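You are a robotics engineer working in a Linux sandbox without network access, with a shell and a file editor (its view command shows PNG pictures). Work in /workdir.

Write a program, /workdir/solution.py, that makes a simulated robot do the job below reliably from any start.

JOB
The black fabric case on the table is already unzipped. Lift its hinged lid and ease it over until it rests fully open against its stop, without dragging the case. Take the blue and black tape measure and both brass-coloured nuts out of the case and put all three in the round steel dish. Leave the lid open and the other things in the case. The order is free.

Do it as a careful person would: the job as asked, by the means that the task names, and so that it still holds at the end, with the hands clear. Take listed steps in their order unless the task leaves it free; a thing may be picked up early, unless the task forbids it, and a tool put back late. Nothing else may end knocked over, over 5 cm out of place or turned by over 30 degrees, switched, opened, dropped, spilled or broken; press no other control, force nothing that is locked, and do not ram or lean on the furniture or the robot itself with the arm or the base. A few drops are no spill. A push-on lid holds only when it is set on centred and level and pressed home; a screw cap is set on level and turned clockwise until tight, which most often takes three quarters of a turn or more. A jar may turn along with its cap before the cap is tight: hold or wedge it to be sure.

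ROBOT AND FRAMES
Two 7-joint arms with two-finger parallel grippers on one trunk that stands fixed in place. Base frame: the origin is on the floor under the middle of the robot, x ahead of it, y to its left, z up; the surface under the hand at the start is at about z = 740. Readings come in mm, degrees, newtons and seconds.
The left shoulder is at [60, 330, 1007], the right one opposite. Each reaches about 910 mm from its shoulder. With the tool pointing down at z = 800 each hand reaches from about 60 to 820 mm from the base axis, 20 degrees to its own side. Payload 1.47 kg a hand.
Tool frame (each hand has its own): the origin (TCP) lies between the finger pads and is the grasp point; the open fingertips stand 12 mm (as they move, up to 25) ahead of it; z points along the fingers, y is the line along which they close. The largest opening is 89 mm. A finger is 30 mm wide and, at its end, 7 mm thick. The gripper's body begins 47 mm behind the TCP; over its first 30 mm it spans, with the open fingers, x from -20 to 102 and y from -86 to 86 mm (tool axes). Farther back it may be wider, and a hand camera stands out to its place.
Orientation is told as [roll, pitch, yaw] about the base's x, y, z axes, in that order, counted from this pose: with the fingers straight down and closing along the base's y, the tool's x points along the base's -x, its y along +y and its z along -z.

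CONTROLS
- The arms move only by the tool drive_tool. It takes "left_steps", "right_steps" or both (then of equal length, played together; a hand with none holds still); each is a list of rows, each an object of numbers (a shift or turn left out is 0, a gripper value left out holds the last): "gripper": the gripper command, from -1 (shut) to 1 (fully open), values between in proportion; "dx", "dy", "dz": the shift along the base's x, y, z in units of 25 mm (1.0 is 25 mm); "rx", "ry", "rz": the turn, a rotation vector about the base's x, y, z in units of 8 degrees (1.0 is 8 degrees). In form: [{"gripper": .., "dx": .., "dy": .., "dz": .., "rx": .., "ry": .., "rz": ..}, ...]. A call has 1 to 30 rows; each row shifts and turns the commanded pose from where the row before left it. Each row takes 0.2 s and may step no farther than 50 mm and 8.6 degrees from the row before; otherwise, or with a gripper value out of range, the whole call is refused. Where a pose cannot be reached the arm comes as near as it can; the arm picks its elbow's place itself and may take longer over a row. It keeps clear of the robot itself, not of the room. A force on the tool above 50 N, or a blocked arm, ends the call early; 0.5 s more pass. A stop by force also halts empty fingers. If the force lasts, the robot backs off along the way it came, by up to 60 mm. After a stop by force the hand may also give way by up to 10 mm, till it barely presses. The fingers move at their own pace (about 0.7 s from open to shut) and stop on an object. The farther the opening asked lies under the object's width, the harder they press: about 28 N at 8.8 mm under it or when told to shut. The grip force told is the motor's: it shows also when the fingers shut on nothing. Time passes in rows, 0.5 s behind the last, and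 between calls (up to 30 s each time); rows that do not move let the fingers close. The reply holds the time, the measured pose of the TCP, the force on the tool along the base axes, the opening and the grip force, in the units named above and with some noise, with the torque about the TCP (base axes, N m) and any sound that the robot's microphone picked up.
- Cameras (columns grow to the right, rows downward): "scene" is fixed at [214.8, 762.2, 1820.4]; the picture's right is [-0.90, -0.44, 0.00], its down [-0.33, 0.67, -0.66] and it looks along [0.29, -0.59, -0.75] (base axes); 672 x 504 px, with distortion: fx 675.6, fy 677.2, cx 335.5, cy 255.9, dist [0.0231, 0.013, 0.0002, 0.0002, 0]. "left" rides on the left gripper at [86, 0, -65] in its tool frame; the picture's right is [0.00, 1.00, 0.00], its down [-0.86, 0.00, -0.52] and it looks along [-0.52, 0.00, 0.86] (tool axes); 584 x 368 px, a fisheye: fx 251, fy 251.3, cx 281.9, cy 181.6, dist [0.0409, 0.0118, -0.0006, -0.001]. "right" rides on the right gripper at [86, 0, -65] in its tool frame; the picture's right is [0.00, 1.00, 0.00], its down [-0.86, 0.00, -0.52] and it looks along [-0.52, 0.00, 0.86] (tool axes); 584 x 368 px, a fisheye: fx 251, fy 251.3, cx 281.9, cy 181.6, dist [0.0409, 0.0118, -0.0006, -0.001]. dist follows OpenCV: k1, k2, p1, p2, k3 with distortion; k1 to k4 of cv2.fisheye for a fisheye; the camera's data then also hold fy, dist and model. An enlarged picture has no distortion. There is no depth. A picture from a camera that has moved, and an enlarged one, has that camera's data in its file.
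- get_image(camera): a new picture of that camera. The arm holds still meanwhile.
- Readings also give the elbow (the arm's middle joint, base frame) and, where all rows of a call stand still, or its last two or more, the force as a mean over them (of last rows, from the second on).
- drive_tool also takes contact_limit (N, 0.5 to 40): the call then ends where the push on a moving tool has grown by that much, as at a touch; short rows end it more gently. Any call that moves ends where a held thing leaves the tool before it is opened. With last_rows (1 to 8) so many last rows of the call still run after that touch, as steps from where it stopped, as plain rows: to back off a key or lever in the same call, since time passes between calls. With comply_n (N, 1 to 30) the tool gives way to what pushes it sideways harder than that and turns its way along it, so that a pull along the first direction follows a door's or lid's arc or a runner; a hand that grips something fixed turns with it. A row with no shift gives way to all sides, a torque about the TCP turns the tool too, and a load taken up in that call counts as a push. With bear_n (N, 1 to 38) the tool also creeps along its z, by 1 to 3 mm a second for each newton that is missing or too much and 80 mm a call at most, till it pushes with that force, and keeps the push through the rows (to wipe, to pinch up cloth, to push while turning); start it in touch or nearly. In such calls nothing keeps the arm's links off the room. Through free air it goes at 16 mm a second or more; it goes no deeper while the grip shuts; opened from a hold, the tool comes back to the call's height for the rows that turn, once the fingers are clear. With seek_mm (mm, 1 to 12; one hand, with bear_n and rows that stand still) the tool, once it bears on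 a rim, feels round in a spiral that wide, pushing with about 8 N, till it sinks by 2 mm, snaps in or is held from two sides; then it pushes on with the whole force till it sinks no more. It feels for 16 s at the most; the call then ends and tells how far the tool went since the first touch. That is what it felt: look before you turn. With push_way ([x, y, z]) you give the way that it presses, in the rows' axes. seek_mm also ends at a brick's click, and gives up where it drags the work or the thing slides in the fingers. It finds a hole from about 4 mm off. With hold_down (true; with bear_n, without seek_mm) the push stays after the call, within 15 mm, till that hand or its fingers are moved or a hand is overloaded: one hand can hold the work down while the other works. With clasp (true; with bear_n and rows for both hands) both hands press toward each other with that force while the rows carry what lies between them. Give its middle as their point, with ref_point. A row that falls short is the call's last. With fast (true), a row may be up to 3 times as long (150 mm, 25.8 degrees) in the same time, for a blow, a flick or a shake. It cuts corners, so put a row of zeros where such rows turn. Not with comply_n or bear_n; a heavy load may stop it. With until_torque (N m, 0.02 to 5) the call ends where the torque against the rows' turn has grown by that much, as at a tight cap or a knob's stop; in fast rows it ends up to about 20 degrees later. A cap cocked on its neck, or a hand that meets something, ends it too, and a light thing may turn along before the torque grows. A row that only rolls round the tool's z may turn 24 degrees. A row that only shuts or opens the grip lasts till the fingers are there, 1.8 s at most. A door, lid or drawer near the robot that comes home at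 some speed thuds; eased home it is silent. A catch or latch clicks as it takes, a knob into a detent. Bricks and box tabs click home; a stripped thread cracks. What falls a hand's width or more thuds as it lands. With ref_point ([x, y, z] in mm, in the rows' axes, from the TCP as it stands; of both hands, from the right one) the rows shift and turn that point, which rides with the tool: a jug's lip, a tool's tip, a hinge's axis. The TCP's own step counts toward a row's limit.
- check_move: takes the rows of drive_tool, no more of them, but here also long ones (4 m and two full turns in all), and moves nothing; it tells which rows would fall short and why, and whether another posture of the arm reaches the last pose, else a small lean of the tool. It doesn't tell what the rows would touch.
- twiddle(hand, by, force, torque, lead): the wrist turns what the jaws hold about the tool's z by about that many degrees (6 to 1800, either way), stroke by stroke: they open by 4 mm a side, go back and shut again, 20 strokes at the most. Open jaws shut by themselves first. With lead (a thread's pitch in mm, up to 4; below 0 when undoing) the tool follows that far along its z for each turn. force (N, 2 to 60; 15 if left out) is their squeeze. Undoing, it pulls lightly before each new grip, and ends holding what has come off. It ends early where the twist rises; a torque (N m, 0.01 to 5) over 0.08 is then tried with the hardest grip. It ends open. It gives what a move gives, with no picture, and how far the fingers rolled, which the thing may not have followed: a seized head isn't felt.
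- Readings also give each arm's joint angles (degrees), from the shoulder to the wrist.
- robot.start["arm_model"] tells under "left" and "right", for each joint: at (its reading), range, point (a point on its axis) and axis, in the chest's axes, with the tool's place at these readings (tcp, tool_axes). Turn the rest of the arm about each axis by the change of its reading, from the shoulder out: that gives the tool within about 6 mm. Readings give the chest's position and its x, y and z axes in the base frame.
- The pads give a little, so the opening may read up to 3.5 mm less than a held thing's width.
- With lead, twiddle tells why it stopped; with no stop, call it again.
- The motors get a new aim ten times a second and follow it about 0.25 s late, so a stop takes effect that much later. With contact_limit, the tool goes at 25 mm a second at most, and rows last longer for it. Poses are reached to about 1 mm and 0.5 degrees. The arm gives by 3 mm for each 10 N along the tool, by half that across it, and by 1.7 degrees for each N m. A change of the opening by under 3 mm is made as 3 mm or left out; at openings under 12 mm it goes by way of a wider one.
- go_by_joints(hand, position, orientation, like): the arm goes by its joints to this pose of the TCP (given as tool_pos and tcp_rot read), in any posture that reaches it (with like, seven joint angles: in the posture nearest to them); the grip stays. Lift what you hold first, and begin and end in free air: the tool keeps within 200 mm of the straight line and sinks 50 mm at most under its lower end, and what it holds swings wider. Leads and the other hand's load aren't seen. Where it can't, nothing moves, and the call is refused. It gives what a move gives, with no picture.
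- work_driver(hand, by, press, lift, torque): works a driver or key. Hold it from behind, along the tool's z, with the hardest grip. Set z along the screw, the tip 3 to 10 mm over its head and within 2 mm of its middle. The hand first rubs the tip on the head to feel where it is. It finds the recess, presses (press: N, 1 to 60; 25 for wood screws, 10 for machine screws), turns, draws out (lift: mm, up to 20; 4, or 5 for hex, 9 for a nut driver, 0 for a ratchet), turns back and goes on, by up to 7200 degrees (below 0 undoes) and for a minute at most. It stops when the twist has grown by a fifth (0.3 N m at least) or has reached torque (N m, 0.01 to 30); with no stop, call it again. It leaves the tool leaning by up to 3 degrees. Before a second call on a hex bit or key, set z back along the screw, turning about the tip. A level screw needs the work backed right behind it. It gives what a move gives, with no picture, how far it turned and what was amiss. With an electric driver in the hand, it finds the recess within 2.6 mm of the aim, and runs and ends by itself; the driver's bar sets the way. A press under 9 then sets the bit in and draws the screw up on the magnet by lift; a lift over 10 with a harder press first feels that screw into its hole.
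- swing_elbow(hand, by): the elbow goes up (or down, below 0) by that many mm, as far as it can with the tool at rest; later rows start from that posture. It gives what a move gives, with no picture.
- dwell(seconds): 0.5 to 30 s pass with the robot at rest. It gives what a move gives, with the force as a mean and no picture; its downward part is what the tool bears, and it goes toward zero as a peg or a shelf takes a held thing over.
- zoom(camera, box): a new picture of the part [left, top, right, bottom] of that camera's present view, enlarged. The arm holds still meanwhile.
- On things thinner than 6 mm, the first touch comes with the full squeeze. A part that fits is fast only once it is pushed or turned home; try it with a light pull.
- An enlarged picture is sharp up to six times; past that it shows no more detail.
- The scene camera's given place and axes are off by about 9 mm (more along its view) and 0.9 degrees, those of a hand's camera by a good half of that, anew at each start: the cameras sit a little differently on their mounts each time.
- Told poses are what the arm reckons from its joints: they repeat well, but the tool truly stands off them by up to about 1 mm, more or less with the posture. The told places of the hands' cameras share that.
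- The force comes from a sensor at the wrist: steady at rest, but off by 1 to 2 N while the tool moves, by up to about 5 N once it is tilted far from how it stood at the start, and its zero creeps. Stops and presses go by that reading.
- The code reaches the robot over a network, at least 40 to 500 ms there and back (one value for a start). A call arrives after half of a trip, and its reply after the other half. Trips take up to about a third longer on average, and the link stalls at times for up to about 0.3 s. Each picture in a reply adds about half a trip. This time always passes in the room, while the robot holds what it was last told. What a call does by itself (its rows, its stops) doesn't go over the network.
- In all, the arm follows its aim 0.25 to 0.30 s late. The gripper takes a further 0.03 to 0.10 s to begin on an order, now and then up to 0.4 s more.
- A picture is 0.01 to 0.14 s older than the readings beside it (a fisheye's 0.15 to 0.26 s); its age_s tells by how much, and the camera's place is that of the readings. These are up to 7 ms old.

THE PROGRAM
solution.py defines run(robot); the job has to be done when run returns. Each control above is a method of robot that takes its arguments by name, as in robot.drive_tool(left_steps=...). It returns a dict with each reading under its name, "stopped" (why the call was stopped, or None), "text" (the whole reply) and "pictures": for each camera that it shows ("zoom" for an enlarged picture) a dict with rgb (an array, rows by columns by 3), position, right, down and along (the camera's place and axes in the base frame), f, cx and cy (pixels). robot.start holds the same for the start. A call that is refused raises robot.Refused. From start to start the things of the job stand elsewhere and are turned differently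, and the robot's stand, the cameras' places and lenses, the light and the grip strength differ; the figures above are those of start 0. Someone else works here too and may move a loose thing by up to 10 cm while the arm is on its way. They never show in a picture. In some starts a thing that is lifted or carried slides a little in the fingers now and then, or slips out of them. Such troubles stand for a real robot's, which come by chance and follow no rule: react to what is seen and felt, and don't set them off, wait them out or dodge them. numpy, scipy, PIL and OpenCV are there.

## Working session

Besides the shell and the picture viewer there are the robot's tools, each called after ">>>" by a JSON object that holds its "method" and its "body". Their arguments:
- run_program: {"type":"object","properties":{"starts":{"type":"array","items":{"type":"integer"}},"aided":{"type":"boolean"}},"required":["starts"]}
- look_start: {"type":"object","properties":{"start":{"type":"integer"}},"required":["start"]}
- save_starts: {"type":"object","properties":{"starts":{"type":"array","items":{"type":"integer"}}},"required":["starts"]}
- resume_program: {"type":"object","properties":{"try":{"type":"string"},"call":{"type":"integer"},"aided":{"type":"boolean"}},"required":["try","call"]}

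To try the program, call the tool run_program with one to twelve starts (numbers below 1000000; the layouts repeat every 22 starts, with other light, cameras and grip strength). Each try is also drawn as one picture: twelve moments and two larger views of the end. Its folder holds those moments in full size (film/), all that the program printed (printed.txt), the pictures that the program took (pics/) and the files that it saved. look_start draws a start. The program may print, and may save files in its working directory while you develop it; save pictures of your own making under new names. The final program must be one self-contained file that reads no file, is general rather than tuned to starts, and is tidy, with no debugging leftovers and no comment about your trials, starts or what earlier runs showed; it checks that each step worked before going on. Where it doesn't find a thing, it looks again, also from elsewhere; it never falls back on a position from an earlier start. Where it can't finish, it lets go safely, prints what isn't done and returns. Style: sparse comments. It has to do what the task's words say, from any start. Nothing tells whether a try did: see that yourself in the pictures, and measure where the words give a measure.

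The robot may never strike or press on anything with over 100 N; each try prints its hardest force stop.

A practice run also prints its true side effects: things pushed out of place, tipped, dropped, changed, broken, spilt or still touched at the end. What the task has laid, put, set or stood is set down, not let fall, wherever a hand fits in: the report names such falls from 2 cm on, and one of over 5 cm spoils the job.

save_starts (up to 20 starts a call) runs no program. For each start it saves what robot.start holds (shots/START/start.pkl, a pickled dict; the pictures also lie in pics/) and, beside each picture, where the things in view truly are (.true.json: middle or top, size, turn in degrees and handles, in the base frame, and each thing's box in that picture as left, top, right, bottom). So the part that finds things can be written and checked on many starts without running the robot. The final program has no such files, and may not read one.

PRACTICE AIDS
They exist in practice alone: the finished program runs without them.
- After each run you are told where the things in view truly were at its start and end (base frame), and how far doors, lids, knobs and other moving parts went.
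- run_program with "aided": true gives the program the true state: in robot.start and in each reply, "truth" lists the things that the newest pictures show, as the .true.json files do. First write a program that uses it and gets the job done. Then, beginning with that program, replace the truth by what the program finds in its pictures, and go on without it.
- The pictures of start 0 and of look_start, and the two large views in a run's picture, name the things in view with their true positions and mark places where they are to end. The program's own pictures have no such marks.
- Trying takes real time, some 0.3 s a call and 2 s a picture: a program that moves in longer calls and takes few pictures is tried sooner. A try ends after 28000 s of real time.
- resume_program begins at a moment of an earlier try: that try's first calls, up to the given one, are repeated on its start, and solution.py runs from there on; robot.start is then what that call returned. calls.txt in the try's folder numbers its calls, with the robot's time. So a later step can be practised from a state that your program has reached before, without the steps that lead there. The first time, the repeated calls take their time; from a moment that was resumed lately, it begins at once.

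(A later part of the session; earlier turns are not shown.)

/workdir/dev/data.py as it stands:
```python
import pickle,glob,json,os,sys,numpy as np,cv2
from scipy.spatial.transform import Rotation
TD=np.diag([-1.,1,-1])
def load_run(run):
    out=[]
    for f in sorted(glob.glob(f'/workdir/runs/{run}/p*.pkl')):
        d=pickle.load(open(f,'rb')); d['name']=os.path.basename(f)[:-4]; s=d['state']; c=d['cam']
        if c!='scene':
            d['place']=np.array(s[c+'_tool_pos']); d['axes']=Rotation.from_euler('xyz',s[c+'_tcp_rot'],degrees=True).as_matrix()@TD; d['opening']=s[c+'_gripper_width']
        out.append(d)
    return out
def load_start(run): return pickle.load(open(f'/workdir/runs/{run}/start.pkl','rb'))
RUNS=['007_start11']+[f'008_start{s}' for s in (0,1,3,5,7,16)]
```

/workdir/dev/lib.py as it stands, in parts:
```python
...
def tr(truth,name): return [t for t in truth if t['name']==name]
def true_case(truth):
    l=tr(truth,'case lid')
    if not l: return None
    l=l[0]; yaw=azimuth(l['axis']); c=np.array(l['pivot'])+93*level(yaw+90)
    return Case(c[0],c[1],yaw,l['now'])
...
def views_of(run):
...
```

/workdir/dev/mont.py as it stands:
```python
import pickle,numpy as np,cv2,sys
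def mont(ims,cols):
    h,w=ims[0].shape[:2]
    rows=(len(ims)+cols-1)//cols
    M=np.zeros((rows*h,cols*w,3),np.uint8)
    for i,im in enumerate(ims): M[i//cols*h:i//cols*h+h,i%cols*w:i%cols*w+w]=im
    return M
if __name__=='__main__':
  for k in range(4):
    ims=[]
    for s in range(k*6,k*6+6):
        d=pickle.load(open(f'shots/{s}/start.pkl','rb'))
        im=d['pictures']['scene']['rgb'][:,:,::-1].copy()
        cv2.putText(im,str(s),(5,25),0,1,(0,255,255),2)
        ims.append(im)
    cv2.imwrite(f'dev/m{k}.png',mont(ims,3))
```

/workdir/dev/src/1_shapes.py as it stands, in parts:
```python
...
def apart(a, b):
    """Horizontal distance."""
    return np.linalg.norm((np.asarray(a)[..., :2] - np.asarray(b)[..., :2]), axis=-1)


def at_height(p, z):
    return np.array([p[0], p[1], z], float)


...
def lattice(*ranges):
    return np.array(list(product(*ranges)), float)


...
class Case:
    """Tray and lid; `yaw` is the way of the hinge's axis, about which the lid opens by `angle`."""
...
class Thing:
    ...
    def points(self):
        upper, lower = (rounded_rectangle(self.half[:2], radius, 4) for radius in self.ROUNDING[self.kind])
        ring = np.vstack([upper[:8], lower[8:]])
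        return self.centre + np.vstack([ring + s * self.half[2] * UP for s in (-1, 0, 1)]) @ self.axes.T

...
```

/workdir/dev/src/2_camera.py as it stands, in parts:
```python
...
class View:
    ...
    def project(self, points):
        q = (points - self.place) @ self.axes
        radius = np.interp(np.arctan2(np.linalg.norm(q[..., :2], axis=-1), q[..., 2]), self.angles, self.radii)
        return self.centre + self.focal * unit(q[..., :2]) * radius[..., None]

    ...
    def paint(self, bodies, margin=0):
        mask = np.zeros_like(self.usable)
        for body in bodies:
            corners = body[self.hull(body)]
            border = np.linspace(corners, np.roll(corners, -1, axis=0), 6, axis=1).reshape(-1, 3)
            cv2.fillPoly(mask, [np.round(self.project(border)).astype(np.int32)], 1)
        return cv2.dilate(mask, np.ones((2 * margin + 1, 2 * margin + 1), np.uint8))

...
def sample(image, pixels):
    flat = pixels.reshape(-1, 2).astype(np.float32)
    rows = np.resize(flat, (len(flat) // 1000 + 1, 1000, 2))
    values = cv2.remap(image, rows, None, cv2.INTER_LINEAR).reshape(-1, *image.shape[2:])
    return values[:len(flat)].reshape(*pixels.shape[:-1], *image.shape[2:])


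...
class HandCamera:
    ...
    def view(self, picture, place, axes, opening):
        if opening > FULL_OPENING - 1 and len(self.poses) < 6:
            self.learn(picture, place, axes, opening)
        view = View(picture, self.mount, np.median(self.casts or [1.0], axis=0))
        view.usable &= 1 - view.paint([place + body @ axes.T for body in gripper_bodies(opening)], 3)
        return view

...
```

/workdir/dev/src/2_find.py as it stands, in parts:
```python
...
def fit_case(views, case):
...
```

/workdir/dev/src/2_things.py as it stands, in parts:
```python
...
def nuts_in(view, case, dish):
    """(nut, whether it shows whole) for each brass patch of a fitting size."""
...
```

View /workdir/dev/v.png

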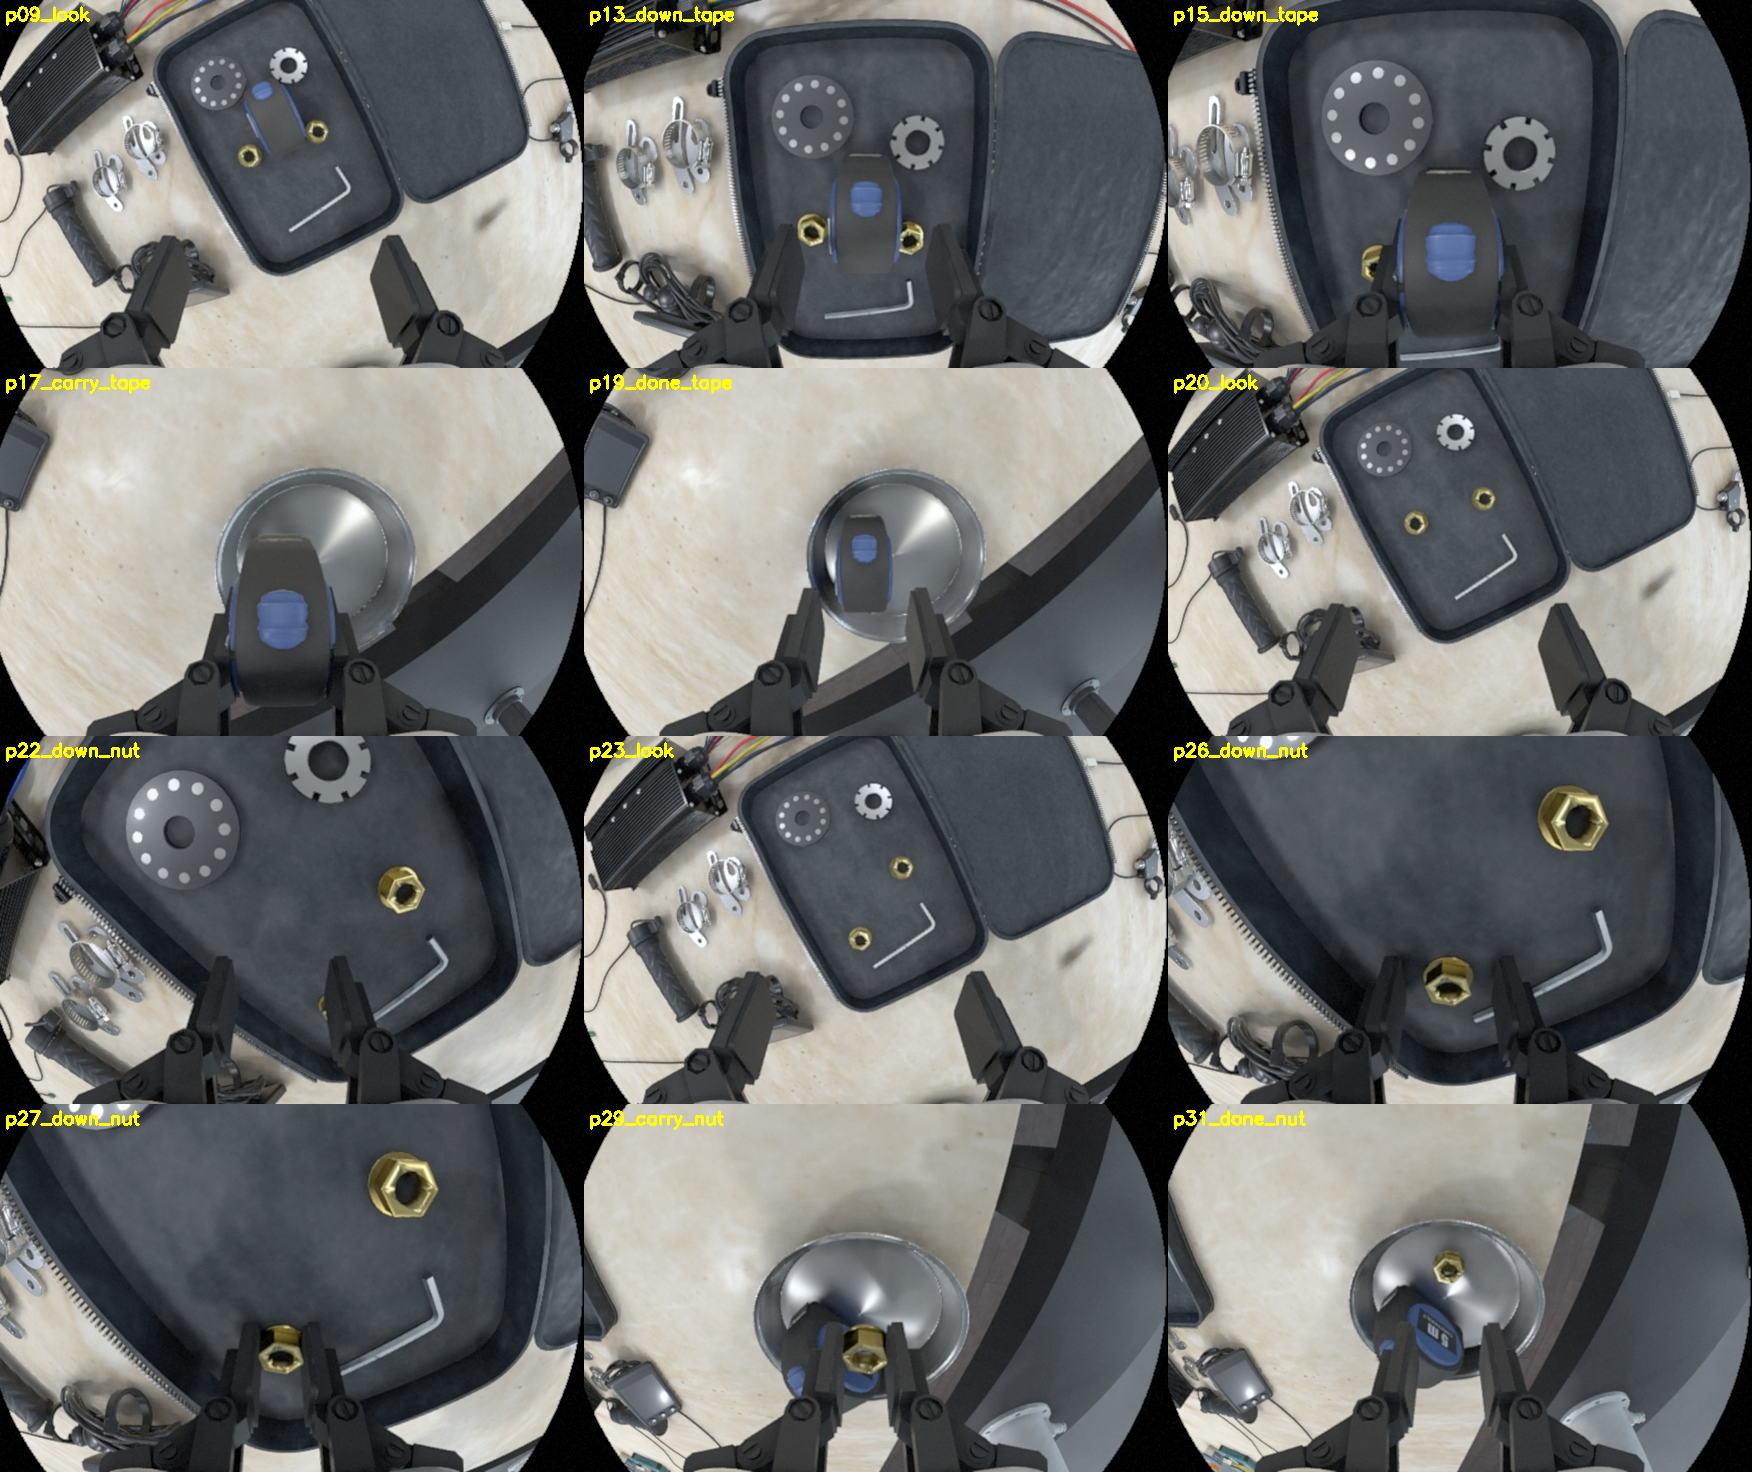

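```bash
cd /workdir; ls runs/008_start7 | grep -v pkl; grep -n -B3 -A12 LOST runs/008_start7/printed.txt | cut -c1-230 | head -60; grep -n -B6 -A6 "LOST" runs/008_start{1,3,5,16}/printed.txt | cut -c1-250 | head -40; tail -5 runs/008_start7/calls.txt | cut -c1-300
```

```text
calls.txt
film
film.png
pics
printed.txt
solution.py
63-TRUTH 34 lift_nut axle nut [762.0, 100.0, 820.0] -80.0 1 [815.0, 826.0]
64-  [carry_nut] t130.7 left [532.6, 246.3, 842.6] [0.4, 9.9, 106.6] F[0.0, -0.1, -0.3] w0.0 g18.1 q4,6,7 [127.8, 40.1, -80.7] stopped in row 12 (left hand): the held thing left the tool; the commanded pose is now the measured one
65-TRUTH 35 carry_nut axle nut [529.0, 46.0, 754.0] -96.0 75 [742.0, 765.0]
66:LOST
67-  [lost] t133.6 left [475.0, 257.0, 948.9] [0.0, 20.2, 169.9] F[0.2, 0.0, -0.1] w88.7 g0.1 q4,6,7 [148.0, 32.6, 2.8]
68-TRUTH 36 lost axle nut [511.0, 2.0, 750.0] 74.0 90 [735.0, 764.0]
69-  [look] t135.8 left [711.7, 152.6, 919.5] [-0.2, 19.8, 165.0] F[0.0, 0.2, -0.1] w88.7 g0.1 q4,6,7 [92.4, 38.9, -0.8]
70-nut [511.    2.  750.5] grasp [511.    2.  770.5] [ 0. -0.  0.] -36 44 0.0 88.7
71-  [hover_nut] t138.5 left [510.0, 2.1, 845.6] [0.3, 0.0, 143.8] F[0.2, 0.0, 0.0] w44.1 g0.0 q4,6,7 [105.5, 50.2, 0.6]
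72-  [down_nut] t140.0 left [510.9, 1.9, 795.8] [0.0, 0.2, 144.3] F[0.0, 0.2, 0.4] w44.1 g0.1 q4,6,7 [107.2, 43.4, 1.6]
73-  [down_nut] t141.9 left [510.6, 2.1, 772.1] [0.0, 0.0, 143.8] F[0.1, 0.3, 0.0] w44.1 g0.0 q4,6,7 [107.5, 40.6, 1.3]
74-  [down_nut] t144.5 left [511.1, 2.2, 764.3] [0.0, 0.1, 143.8] F[0.0, 0.1, -0.3] w44.1 g0.0 q4,6,7 [107.5, 39.7, 1.3]
75-  [down_nut] t145.5 left [510.8, 2.3, 766.4] [0.0, 0.1, 143.8] F[0.0, 0.0, -0.1] w44.1 g0.0 q4,6,7 [107.5, 39.9, 1.3]
76-  [down_nut] t147.2 left [510.9, 2.3, 766.3] [0.0, 0.1, 143.8] F[-0.2, -0.1, -0.2] w24.3 g27.8 q4,6,7 [107.5, 39.9, 1.3]
77-  [lift_nut] t148.4 left [510.8, 2.3, 781.5] [0.0, 0.1, 143.8] F[-0.1, 0.5, -0.5] w24.3 g28.1 q4,6,7 [107.5, 41.7, 1.2]
78-  [lift_nut] t149.8 left [510.2, 1.9, 836.1] [-0.1, -0.4, 143.7] F[-0.1, -0.1, -0.5] w24.3 g27.8 q4,6,7 [105.4, 49.6, 1.2]
runs/008_start5/printed.txt-64-  [down_nut] t128.8 left [710.9, 99.7, 770.1] [-0.1, 0.0, 160.6] F[0.0, 0.4, -0.4] w44.4 g0.1 q4,6,7 [58.7, 66.8, -14.8]
runs/008_start5/printed.txt-65-  [down_nut] t131.2 left [711.1, 99.9, 766.5] [0.0, 0.0, 160.6] F[-0.2, 0.4, 0.2] w44.4 g0.1 q4,6,7 [58.8, 66.4, -14.9] stopped in row 9 (left hand): TOUCH
runs/008_start5/printed.txt-66-  [down_nut] t132.2 left [711.1, 99.8, 768.5] [0.0, 0.0, 160.6] F[-0.2, 0.3, -0.1] w44.4 g0.0 q4,6,7 [58.8, 66.5, -14.8]
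runs/008_start5/printed.txt-67-  [down_nut] t134.0 left [711.2, 99.8, 768.3] [0.0, 0.0, 160.6] F[-0.1, 0.2, -0.3] w19.2 g28.2 q4,6,7 [58.8, 66.5, -14.8]
runs/008_start5/printed.txt-68-  [lift_nut] t135.4 left [710.8, 99.8, 783.5] [0.0, 0.0, 160.6] F[0.0, 0.3, -0.5] w19.2 g27.2 q4,6,7 [58.8, 67.8, -14.6]
runs/008_start5/printed.txt-69-  [lift_nut] t136.6 left [710.5, 99.8, 830.0] [0.0, 0.0, 160.6] F[-0.3, 0.2, -0.6] w0.0 g20.6 q4,6,7 [57.2, 72.4, -13.6] stopped in row 4 (left hand): the held thing left the tool; the commanded pose is now the measured
runs/008_start5/printed.txt:70:LOST
runs/008_start5/printed.txt-71-  [look] t138.6 left [661.5, 154.8, 920.4] [0.0, 20.1, 163.9] F[-0.1, 0.1, -0.5] w88.8 g0.0 q4,6,7 [104.9, 38.9, -21.1]
runs/008_start5/printed.txt-72-nut [713.   99.  748.5] grasp [713.   99.  768.5] [ 0. -0.  0.] -19 44 0.0 10.0
runs/008_start5/printed.txt-73-  [hover_nut] t140.3 left [712.5, 99.2, 841.9] [0.1, -0.3, 160.5] F[0.0, 0.6, -0.3] w43.5 g0.0 q4,6,7 [54.3, 74.6, -12.7]
runs/008_start5/printed.txt-74-  [down_nut] t141.9 left [713.7, 98.7, 794.7] [-0.1, 0.3, 160.5] F[-0.3, 0.2, -0.1] w43.5 g0.1 q4,6,7 [57.6, 68.3, -13.5]
runs/008_start5/printed.txt-75-  [down_nut] t144.1 left [712.9, 98.3, 769.8] [0.1, -0.2, 160.5] F[-0.4, 0.1, -0.2] w43.5 g0.1 q4,6,7 [57.2, 66.8, -13.5]
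runs/008_start5/printed.txt-76-  [down_nut] t146.0 left [713.0, 98.3, 766.5] [0.1, -0.2, 160.5] F[0.1, 0.2, 0.2] w43.5 g0.5 q4,6,7 [57.2, 66.4, -13.5] stopped in row 7 (left hand): TOUCH
112 164.1 s drive_tool
113 164.1 s get_image
114 168.0 s drive_tool
115 168.0 s get_image
116 170.7 s drive_tool
```

```bash
cd /workdir; for s in 0 1 3 5 7 16; do grep "\[lid\]" runs/008_start$s/printed.txt | tail -2 | cut -c1-200; done; grep "\[lid\]" runs/007_start11/printed.txt | tail -2 | cut -c1-200; python3 - <<'E'
import pickle
st=pickle.load(open('/workdir/runs/008_start0/start.pkl','rb'))
print([k for k in st]); m=st['arm_model']['right']; print(m['range'], m['at'])
for n in range(0,22):
    st=pickle.load(open(f'/workdir/shots/{n}/start.pkl','rb')); print(n,st['left_tool_pos'],st['right_tool_pos'],st['left_joint angles'],st['right_joint angles'], st['chest position'])
E
```

```text
  [lid] t52.0 right [729.5, -187.1, 923.6] [-57.4, 28.3, 155.5] F[0.3, -0.1, -0.1] w51.5 g0.0 q4,6,7 [109.0, 3.9, 24.5]
  [lid] t55.9 right [331.3, -469.8, 1060.3] [-0.4, 0.1, 152.9] F[0.1, 0.6, -0.4] w51.5 g0.1 q4,6,7 [129.6, 96.0, 37.4]
  [lid] t49.3 right [729.5, -186.3, 923.6] [-57.6, 28.2, 155.3] F[-0.8, -0.1, -0.3] w50.8 g0.0 q4,6,7 [108.0, 5.2, 30.0]
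  [lid] t53.0 right [330.4, -469.8, 1060.0] [-0.2, 0.2, 152.4] F[0.1, 0.5, -0.2] w50.8 g0.1 q4,6,7 [129.7, 96.5, 38.7]
  [lid] t50.0 right [729.7, -187.4, 924.5] [-57.5, 28.4, 155.2] F[0.6, -0.2, -0.4] w49.9 g0.1 q4,6,7 [109.2, 3.3, 23.7]
  [lid] t54.0 right [331.0, -469.3, 1058.4] [-0.4, 0.1, 152.8] F[0.5, 0.1, -0.2] w49.9 g0.1 q4,6,7 [130.1, 95.2, 37.0]
  [lid] t48.3 right [679.9, -187.5, 924.3] [-57.8, 28.4, 155.3] F[-0.9, 2.2, -2.4] w50.1 g0.0 q4,6,7 [99.4, -32.9, 107.6]
  [lid] t53.2 right [329.9, -468.8, 1060.3] [-0.2, 0.0, 152.5] F[0.3, -0.1, -0.2] w50.1 g0.1 q4,6,7 [108.5, -82.9, 150.4]
  [lid] t46.8 right [730.0, -186.7, 924.6] [-57.9, 28.1, 154.9] F[0.0, 0.2, -0.4] w50.0 g0.1 q4,6,7 [109.5, 2.8, 22.4]
  [lid] t50.4 right [329.8, -470.9, 1059.6] [-0.1, -0.1, 152.7] F[-0.2, 0.0, 0.0] w50.0 g0.0 q4,6,7 [129.8, 95.2, 36.2]
  [lid] t49.7 right [729.3, -187.7, 923.5] [-57.6, 28.3, 155.4] F[0.2, -1.0, 0.2] w51.3 g0.1 q4,6,7 [110.2, 2.5, 17.7]
  [lid] t53.8 right [330.6, -469.4, 1060.1] [-0.3, 0.2, 152.5] F[0.0, 0.3, -0.5] w51.3 g0.0 q4,6,7 [130.2, 93.4, 34.5]
  [lid] t53.9 right [679.9, -186.4, 924.2] [-57.6, 27.9, 155.5] F[-0.9, -0.6, 1.1] w52.0 g0.0 q4,6,7 [98.9, -34.8, 108.7] 
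  [lid] t59.4 right [330.0, -470.7, 1059.9] [-0.4, 0.2, 152.7] F[-0.1, -0.4, -0.3] w52.0 g0.0 q4,6,7 [108.6, -82.8, 149.6] 
['stopped', 'text', 't', 'left_tool_pos', 'left_tcp_rot', 'left_contact_force', 'left_torque', 'left_gripper_width', 'left_finger_force', 'left_joint angles', 'left_elbow', 'right_tool_pos', 'right_tcp_rot', 'right_contact_force', 'right_torque', 'right_gripper_width', 'right_finger_force', 'right_joint angles', 'right_elbow', 'chest position', 'chest axes', 'truth', 'pictures', 'arm_model']
[[-175.0, 175.0], [-116.0, 118.0], [-175.0, 175.0], [-3.0, 181.0], [-175.0, 175.0], [-95.0, 178.0], [-175.0, 175.0]] [55.74, -19.67, -17.25, 113.39, -5.75, 85.47, -140.09]
0 [322.2, 223.3, 1178.2] [373.8, -115.8, 1102.8] [79.1, -42.5, -29.9, 110.0, -20.7, 107.4, -130.3] [55.7, -19.7, -17.3, 113.4, -5.8, 85.5, -140.1] [-0.0, 0.1, 1006.9]
1 [358.7, 156.2, 1157.8] [362.1, -149.0, 1162.3] [62.3, -25.4, -22.8, 107.5, -9.6, 96.1, -139.5] [57.3, -22.9, -19.1, 105.6, -7.4, 96.1, -141.2] [0.1, 0.0, 1006.9]
2 [342.0, 192.0, 1135.7] [378.3, -101.6, 1166.2] [60.2, -33.4, -22.4, 116.5, -12.1, 94.8, -139.8] [46.1, -13.8, -8.5, 98.3, -2.0, 95.4, -142.3] [0.1, 0.2, 1007.0]
3 [347.8, 179.7, 1173.6] [377.0, -106.5, 1080.6] [67.3, -29.8, -25.8, 106.7, -12.7, 100.3, -137.8] [53.5, -18.4, -15.3, 116.2, -4.8, 81.6, -140.3] [-0.1, 0.1, 1007.0]
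4 [361.3, 151.2, 1172.7] [372.3, -121.9, 1141.9] [62.2, -23.3, -22.5, 103.5, -8.8, 98.1, -139.9] [57.9, -19.4, -18.8, 106.4, -6.2, 92.0, -140.2] [0.1, 0.0, 1007.0]
5 [394.8, 241.3, 1102.1] [371.6, -123.3, 1157.5] [84.1, -43.1, -44.6, 117.0, -28.9, 95.8, -134.8] [57.3, -18.7, -18.3, 103.3, -5.8, 94.5, -140.6] [0.1, 0.1, 1007.0]
6 [344.6, 185.3, 1119.1] [355.5, -164.5, 1094.9] [63.8, -33.9, -24.8, 119.0, -13.6, 92.4, -137.8] [57.2, -29.1, -20.6, 121.2, -9.9, 86.4, -140.4] [0.2, 0.1, 1007.0]
7 [344.6, 186.3, 1138.1] [378.9, -99.0, 1178.5] [73.1, -35.5, -29.7, 114.9, -16.9, 96.7, -133.8] [43.9, -12.6, -6.6, 95.2, -1.5, 97.4, -142.7] [-0.1, -0.1, 1007.1]
8 [383.3, 259.2, 1099.2] [368.6, -132.7, 1148.4] [76.0, -43.2, -40.8, 119.9, -26.7, 95.0, -138.6] [61.1, -21.3, -21.5, 106.4, -7.7, 93.5, -139.5] [0.0, 0.1, 1007.1]
9 [349.4, 177.4, 1155.6] [374.7, -115.3, 1161.3] [59.8, -29.1, -21.5, 110.6, -10.4, 96.7, -140.4] [55.3, -16.9, -16.4, 101.4, -4.9, 94.7, -140.9] [-0.0, -0.1, 1007.0]
10 [345.1, 185.5, 1162.0] [383.5, -78.5, 1096.4] [48.9, -28.6, -14.7, 110.4, -6.9, 97.3, -145.1] [42.4, -13.1, -3.9, 109.5, -0.9, 83.6, -141.4] [-0.1, -0.0, 1007.0]
11 [382.7, 259.4, 1098.8] [384.0, -76.2, 1165.3] [73.2, -41.9, -39.6, 120.3, -25.2, 93.9, -140.3] [37.4, -9.9, 0.6, 94.8, 0.1, 95.1, -142.0] [-0.0, -0.1, 1007.1]
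12 [402.6, 228.2, 1106.9] [374.3, -115.7, 1086.4] [68.1, -31.1, -37.2, 115.6, -18.1, 90.1, -144.9] [55.6, -20.1, -17.4, 116.4, -6.0, 82.8, -140.0] [0.1, -0.1, 1007.0]
13 [342.7, 190.4, 1141.0] [379.7, -94.3, 1134.3] [68.0, -34.7, -26.8, 115.0, -14.9, 96.5, -136.3] [42.8, -14.2, -5.1, 104.2, -1.6, 90.1, -142.5] [-0.1, -0.1, 1006.8]
14 [356.6, 161.4, 1122.9] [382.2, -85.8, 1115.6] [68.2, -29.7, -27.3, 115.2, -13.1, 91.7, -136.3] [44.4, -13.7, -6.1, 106.8, -1.5, 86.8, -141.5] [-0.0, -0.1, 1006.8]
15 [344.9, 185.5, 1154.2] [380.8, -91.8, 1081.8] [49.5, -29.2, -15.2, 112.1, -7.4, 96.2, -144.6] [49.3, -15.6, -10.8, 113.9, -2.9, 81.4, -140.7] [0.2, 0.1, 1006.8]
16 [348.5, 178.4, 1135.0] [370.7, -125.6, 1097.1] [63.7, -31.6, -24.3, 115.0, -12.5, 94.1, -138.3] [58.2, -21.9, -19.7, 115.8, -7.2, 84.9, -139.6] [0.2, 0.1, 1007.1]
17 [339.3, 195.8, 1121.9] [365.4, -140.7, 1148.5] [63.6, -36.0, -24.8, 119.7, -14.3, 93.6, -137.8] [57.8, -22.3, -19.4, 107.5, -7.2, 93.7, -140.7] [-0.3, 0.1, 1006.9]
18 [359.0, 156.3, 1171.9] [366.0, -139.7, 1174.1] [48.6, -22.6, -13.2, 104.5, -5.1, 97.6, -144.4] [60.4, -20.9, -21.1, 101.7, -7.5, 97.8, -140.4] [0.3, -0.1, 1007.1]
19 [406.4, 223.2, 1117.3] [377.2, -105.5, 1150.0] [85.5, -37.6, -45.7, 112.1, -26.0, 95.4, -136.1] [47.7, -15.5, -10.0, 102.5, -2.7, 92.7, -142.1] [-0.1, 0.2, 1006.9]
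20 [364.2, 145.2, 1110.1] [356.6, -161.8, 1109.1] [63.1, -25.7, -23.9, 115.7, -10.2, 88.2, -138.2] [56.8, -28.0, -19.9, 118.2, -9.2, 88.4, -140.7] [-0.1, 0.2, 1006.8]
21 [341.6, 191.3, 1113.4] [379.1, -99.7, 1108.5] [73.2, -38.4, -30.4, 120.5, -18.4, 93.7, -132.8] [49.4, -16.2, -11.2, 110.1, -3.2, 85.8, -141.1] [0.0, -0.2, 1006.8]
```

```bash
cd /workdir/dev; cat > t_lid.py <<'E'
from lib import *
for run in RUNS[1:]:
    P=views_of(run); T=None
    for p in P[:9]:
        t=true_case(p['truth'])
        if t: T=t
        if p['name'][:3] in ('p01','p05','p06','p07','p09'):
            out=[]
            for off in ((5,-4,1,-2),(20,15,0,0),(0,-35,0,0),(40,0,0,0)):
                f=fit_case([p['view']],Case(*(np.array(astuple(T))+off)))
                out.append(f"{np.round(np.array(astuple(f.found))-astuple(T),0)} s{f.support:.2f}")
            print(run[4:],p['name'],f.seen,f.total,*out)
E
python3 t_lid.py
```

```text
start0 p01_park 163 190 [ 2.  1. -0. -0.] s0.97 [ 2.  1. -0. -0.] s0.97 [ 3. -7. -1.  5.] s0.39 [26.  6. -0. -0.] s0.72
start0 p05_lidlook 157 167 [ 2. -0.  0. -2.] s0.84 [ 2. -0.  0. -2.] s0.85 [ 2. -0.  0. -2.] s0.85 [ 2. -0.  0. -2.] s0.84
start0 p06_lidlook 170 196 [ 1. -1.  0. -1.] s0.92 [ 1. -1.  0. -1.] s0.92 [ 1. -5.  2.  1.] s0.63 [23.  5.  0. -1.] s0.57
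start0 p07_lid 201 269 [ 2. -0. -0. -0.] s0.90 [ 2. -0. -0. -0.] s0.90 [  5. -22.   0.   3.] s0.23 [28.  6.  0. -1.] s0.61
start0 p09_look 312 389 [ 1.  1. -0.  1.] s0.77 [ 1.  1. -0.  1.] s0.77 [ 2. -4. -1.  2.] s0.71 [ 1.  1. -0.  1.] s0.78
start1 p01_park 165 193 [ 2. -3. -0. -0.] s0.97 [ 2. -3. -0. -0.] s0.97 [ 2. -3. -0.  7.] s0.50 [27.  2. -0. -0.] s0.72
start1 p05_lidlook 152 162 [ 4.  4.  0. -1.] s0.93 [ 4.  4.  0. -1.] s0.93 [ 4.  4.  0. -1.] s0.92 [ 4.  4.  0. -1.] s0.91
start1 p06_lidlook 161 187 [ 3.  0.  0. -1.] s0.89 [ 3.  0.  0. -1.] s0.90 [  6. -11.   7.   7.] s0.21 [39.  8.  0. -1.] s0.61
start1 p07_lid 194 258 [ 1.  1.  0. -0.] s0.94 [ 1.  1.  0. -0.] s0.91 [  5. -23.   0.   3.] s0.24 [27.  7.  0. -1.] s0.66
start1 p09_look 311 394 [ 1. -1. -0. -1.] s0.79 [ 1. -1. -0. -1.] s0.79 [ 1. -1. -0. -1.] s0.79 [ 2. -1. -0. -1.] s0.79
start3 p01_park 161 187 [ 6. -1. -1. -0.] s0.97 [ 6. -1. -1. -0.] s0.95 [ 7. -9. -1. 10.] s0.34 [31.  4. -1. -0.] s0.71
start3 p05_lidlook 157 166 [ 2.  2. -0. -1.] s0.94 [ 2.  2. -0. -1.] s0.93 [ 2.  2. -0. -1.] s0.94 [ 2.  2. -0. -1.] s0.93
start3 p06_lidlook 176 201 [ 2. -0. -0. -1.] s0.92 [ 2. -0. -0. -1.] s0.91 [ 2. -5.  1.  6.] s0.39 [ 2. -0. -0. -1.] s0.92
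start3 p07_lid 212 277 [ 2. -1. -0. -0.] s0.90 [ 2. -0. -0. -0.] s0.90 [  6. -23.   0.   2.] s0.25 [20.  4. -0. -1.] s0.63
start3 p09_look 306 380 [ 3. -1. -1. -0.] s0.78 [ 3. -1. -1. -0.] s0.79 [ 3. -1. -1. -0.] s0.79 [ 3. -1. -1. -0.] s0.79
start5 p01_park 167 193 [ 1.  1.  0. -0.] s0.96 [ 1.  1.  0. -0.] s0.97 [ 3. -8.  1. 10.] s0.41 [25.  7. -0. -0.] s0.73
start5 p05_lidlook 170 170 [-1.  2. -0. -1.] s0.84 [-1.  3. -0. -1.] s0.84 [-4.  3. -0.  6.] s0.59 [-1.  3. -0. -1.] s0.84
start5 p06_lidlook 166 193 [-0.  0. -0. -1.] s0.92 [-0.  1. -0. -1.] s0.91 [ 0. -4.  1.  4.] s0.44 [39. 10.  0. -1.] s0.60
start5 p07_lid 202 283 [-1.  0. -0.  0.] s0.91 [-0.  0. -0.  0.] s0.89 [  3. -23.  -0.   1.] s0.25 [37.  7. -1.  3.] s0.59
start5 p09_look 312 390 [-0.  2. -0.  0.] s0.78 [-0.  2. -0.  0.] s0.78 [ 2. -9. -1.  3.] s0.44 [ 0.  2. -0.  0.] s0.78
start7 p01_park 172 202 [ 1. -1.  0. -0.] s0.94 [ 1. -1.  0. -0.] s0.94 [ 1. -1. -0. 11.] s0.38 [26.  4.  0. -0.] s0.70
start7 p05_lidlook 160 160 [ 2.  1. -0. -1.] s0.95 [ 2.  1. -0. -1.] s0.95 [ 2.  1. -0. -1.] s0.94 [ 2.  1. -0. -1.] s0.95
start7 p06_lidlook 164 187 [-2.  2.  0. -1.] s0.90 [-2.  2.  0. -1.] s0.90 [-1. -4.  1.  7.] s0.39 [32. 11.  1. -0.] s0.59
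start7 p07_lid 194 251 [ 1.  1. -0.  0.] s0.87 [ 1.  2. -0.  0.] s0.81 [  5. -30.  -4.   2.] s0.15 [32.  9.  0. -1.] s0.55
start7 p09_look 306 392 [-1.  2.  0.  0.] s0.74 [-1.  2.  0.  0.] s0.74 [ 0. -3. -0.  2.] s0.68 [-1.  2.  0.  0.] s0.74
start16 p01_park 166 197 [ 3. -2.  0. -1.] s0.93 [ 3. -2.  0. -1.] s0.94 [ 4. -8.  1.  5.] s0.27 [29.  3. -0. -0.] s0.70
start16 p05_lidlook 150 165 [ 1.  1.  0. -1.] s0.93 [ 1.  1.  0. -1.] s0.93 [ 1.  1.  0. -1.] s0.93 [15.  5.  0. -1.] s0.58
start16 p06_lidlook 165 192 [ 0. -1. -0. -1.] s0.87 [ 0. -1. -0. -1.] s0.87 [ 1. -7.  1.  4.] s0.42 [37.  6.  1. -2.] s0.47
start16 p07_lid 197 281 [-0.  0. -0. -0.] s0.88 [ 0.  0. -0. -0.] s0.88 [  4. -23.   0.   1.] s0.25 [38.  8. -1.  3.] s0.59
start16 p09_look 302 393 [ 2. -1. -0. -1.] s0.79 [ 2. -1. -0. -1.] s0.79 [ 2. -1. -0. -1.] s0.79 [ 2. -1. -0. -1.] s0.79
```

```bash
cd /workdir/dev; cat > t_clut.py <<'E'
from lib import *
def clutter_map(view,thing):
    reach=70
    steps=np.arange(-reach,reach+1.)
    plane=(lattice(steps,steps,(0,))+at_height(thing.centre,thing.bottom+3)).reshape(len(steps),len(steps),3)
    pixels=view.project(plane)
    free=cv2.erode(sample(view.usable&(1-view.paint([thing.points()])),pixels),np.ones((9,9),np.uint8))
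    image=cv2.GaussianBlur(np.log(sample(view.grey,pixels)+20),(0,0),1.0)
    floor=np.median(image[(free>0)&(apart(plane,thing.centre)<45)])
    odd=np.maximum(np.hypot(*np.gradient(image))/0.04,np.abs(image-floor)/0.35)
    return sample(view.grey,pixels),cv2.GaussianBlur(np.clip(2*odd-1.5,0,1)*free,(0,0),1.5)
ims=[]
for run in RUNS[1:]:
    P=views_of(run); n=0
    for p in P:
        if p['tag'] not in('look','lost') : continue
        if tr(p['truth'],'case lid'): case=true_case(p['truth'])
        for nut,whole in nuts_in(p['view'],case,None):
            if apart(nut.centre,p['view'].place)>200 or not whole or int(p['name'][1:3])<19: continue
            g,c=clutter_map(p['view'],nut)
            ims.append(cv2.cvtColor(np.hstack([255*(g/255)**.6,c*255]).astype(np.uint8),cv2.COLOR_GRAY2BGR))
print(len(ims)); cv2.imwrite('v.png',mont(ims[:36],5))
E
python3 t_clut.py
```

```text
37
```

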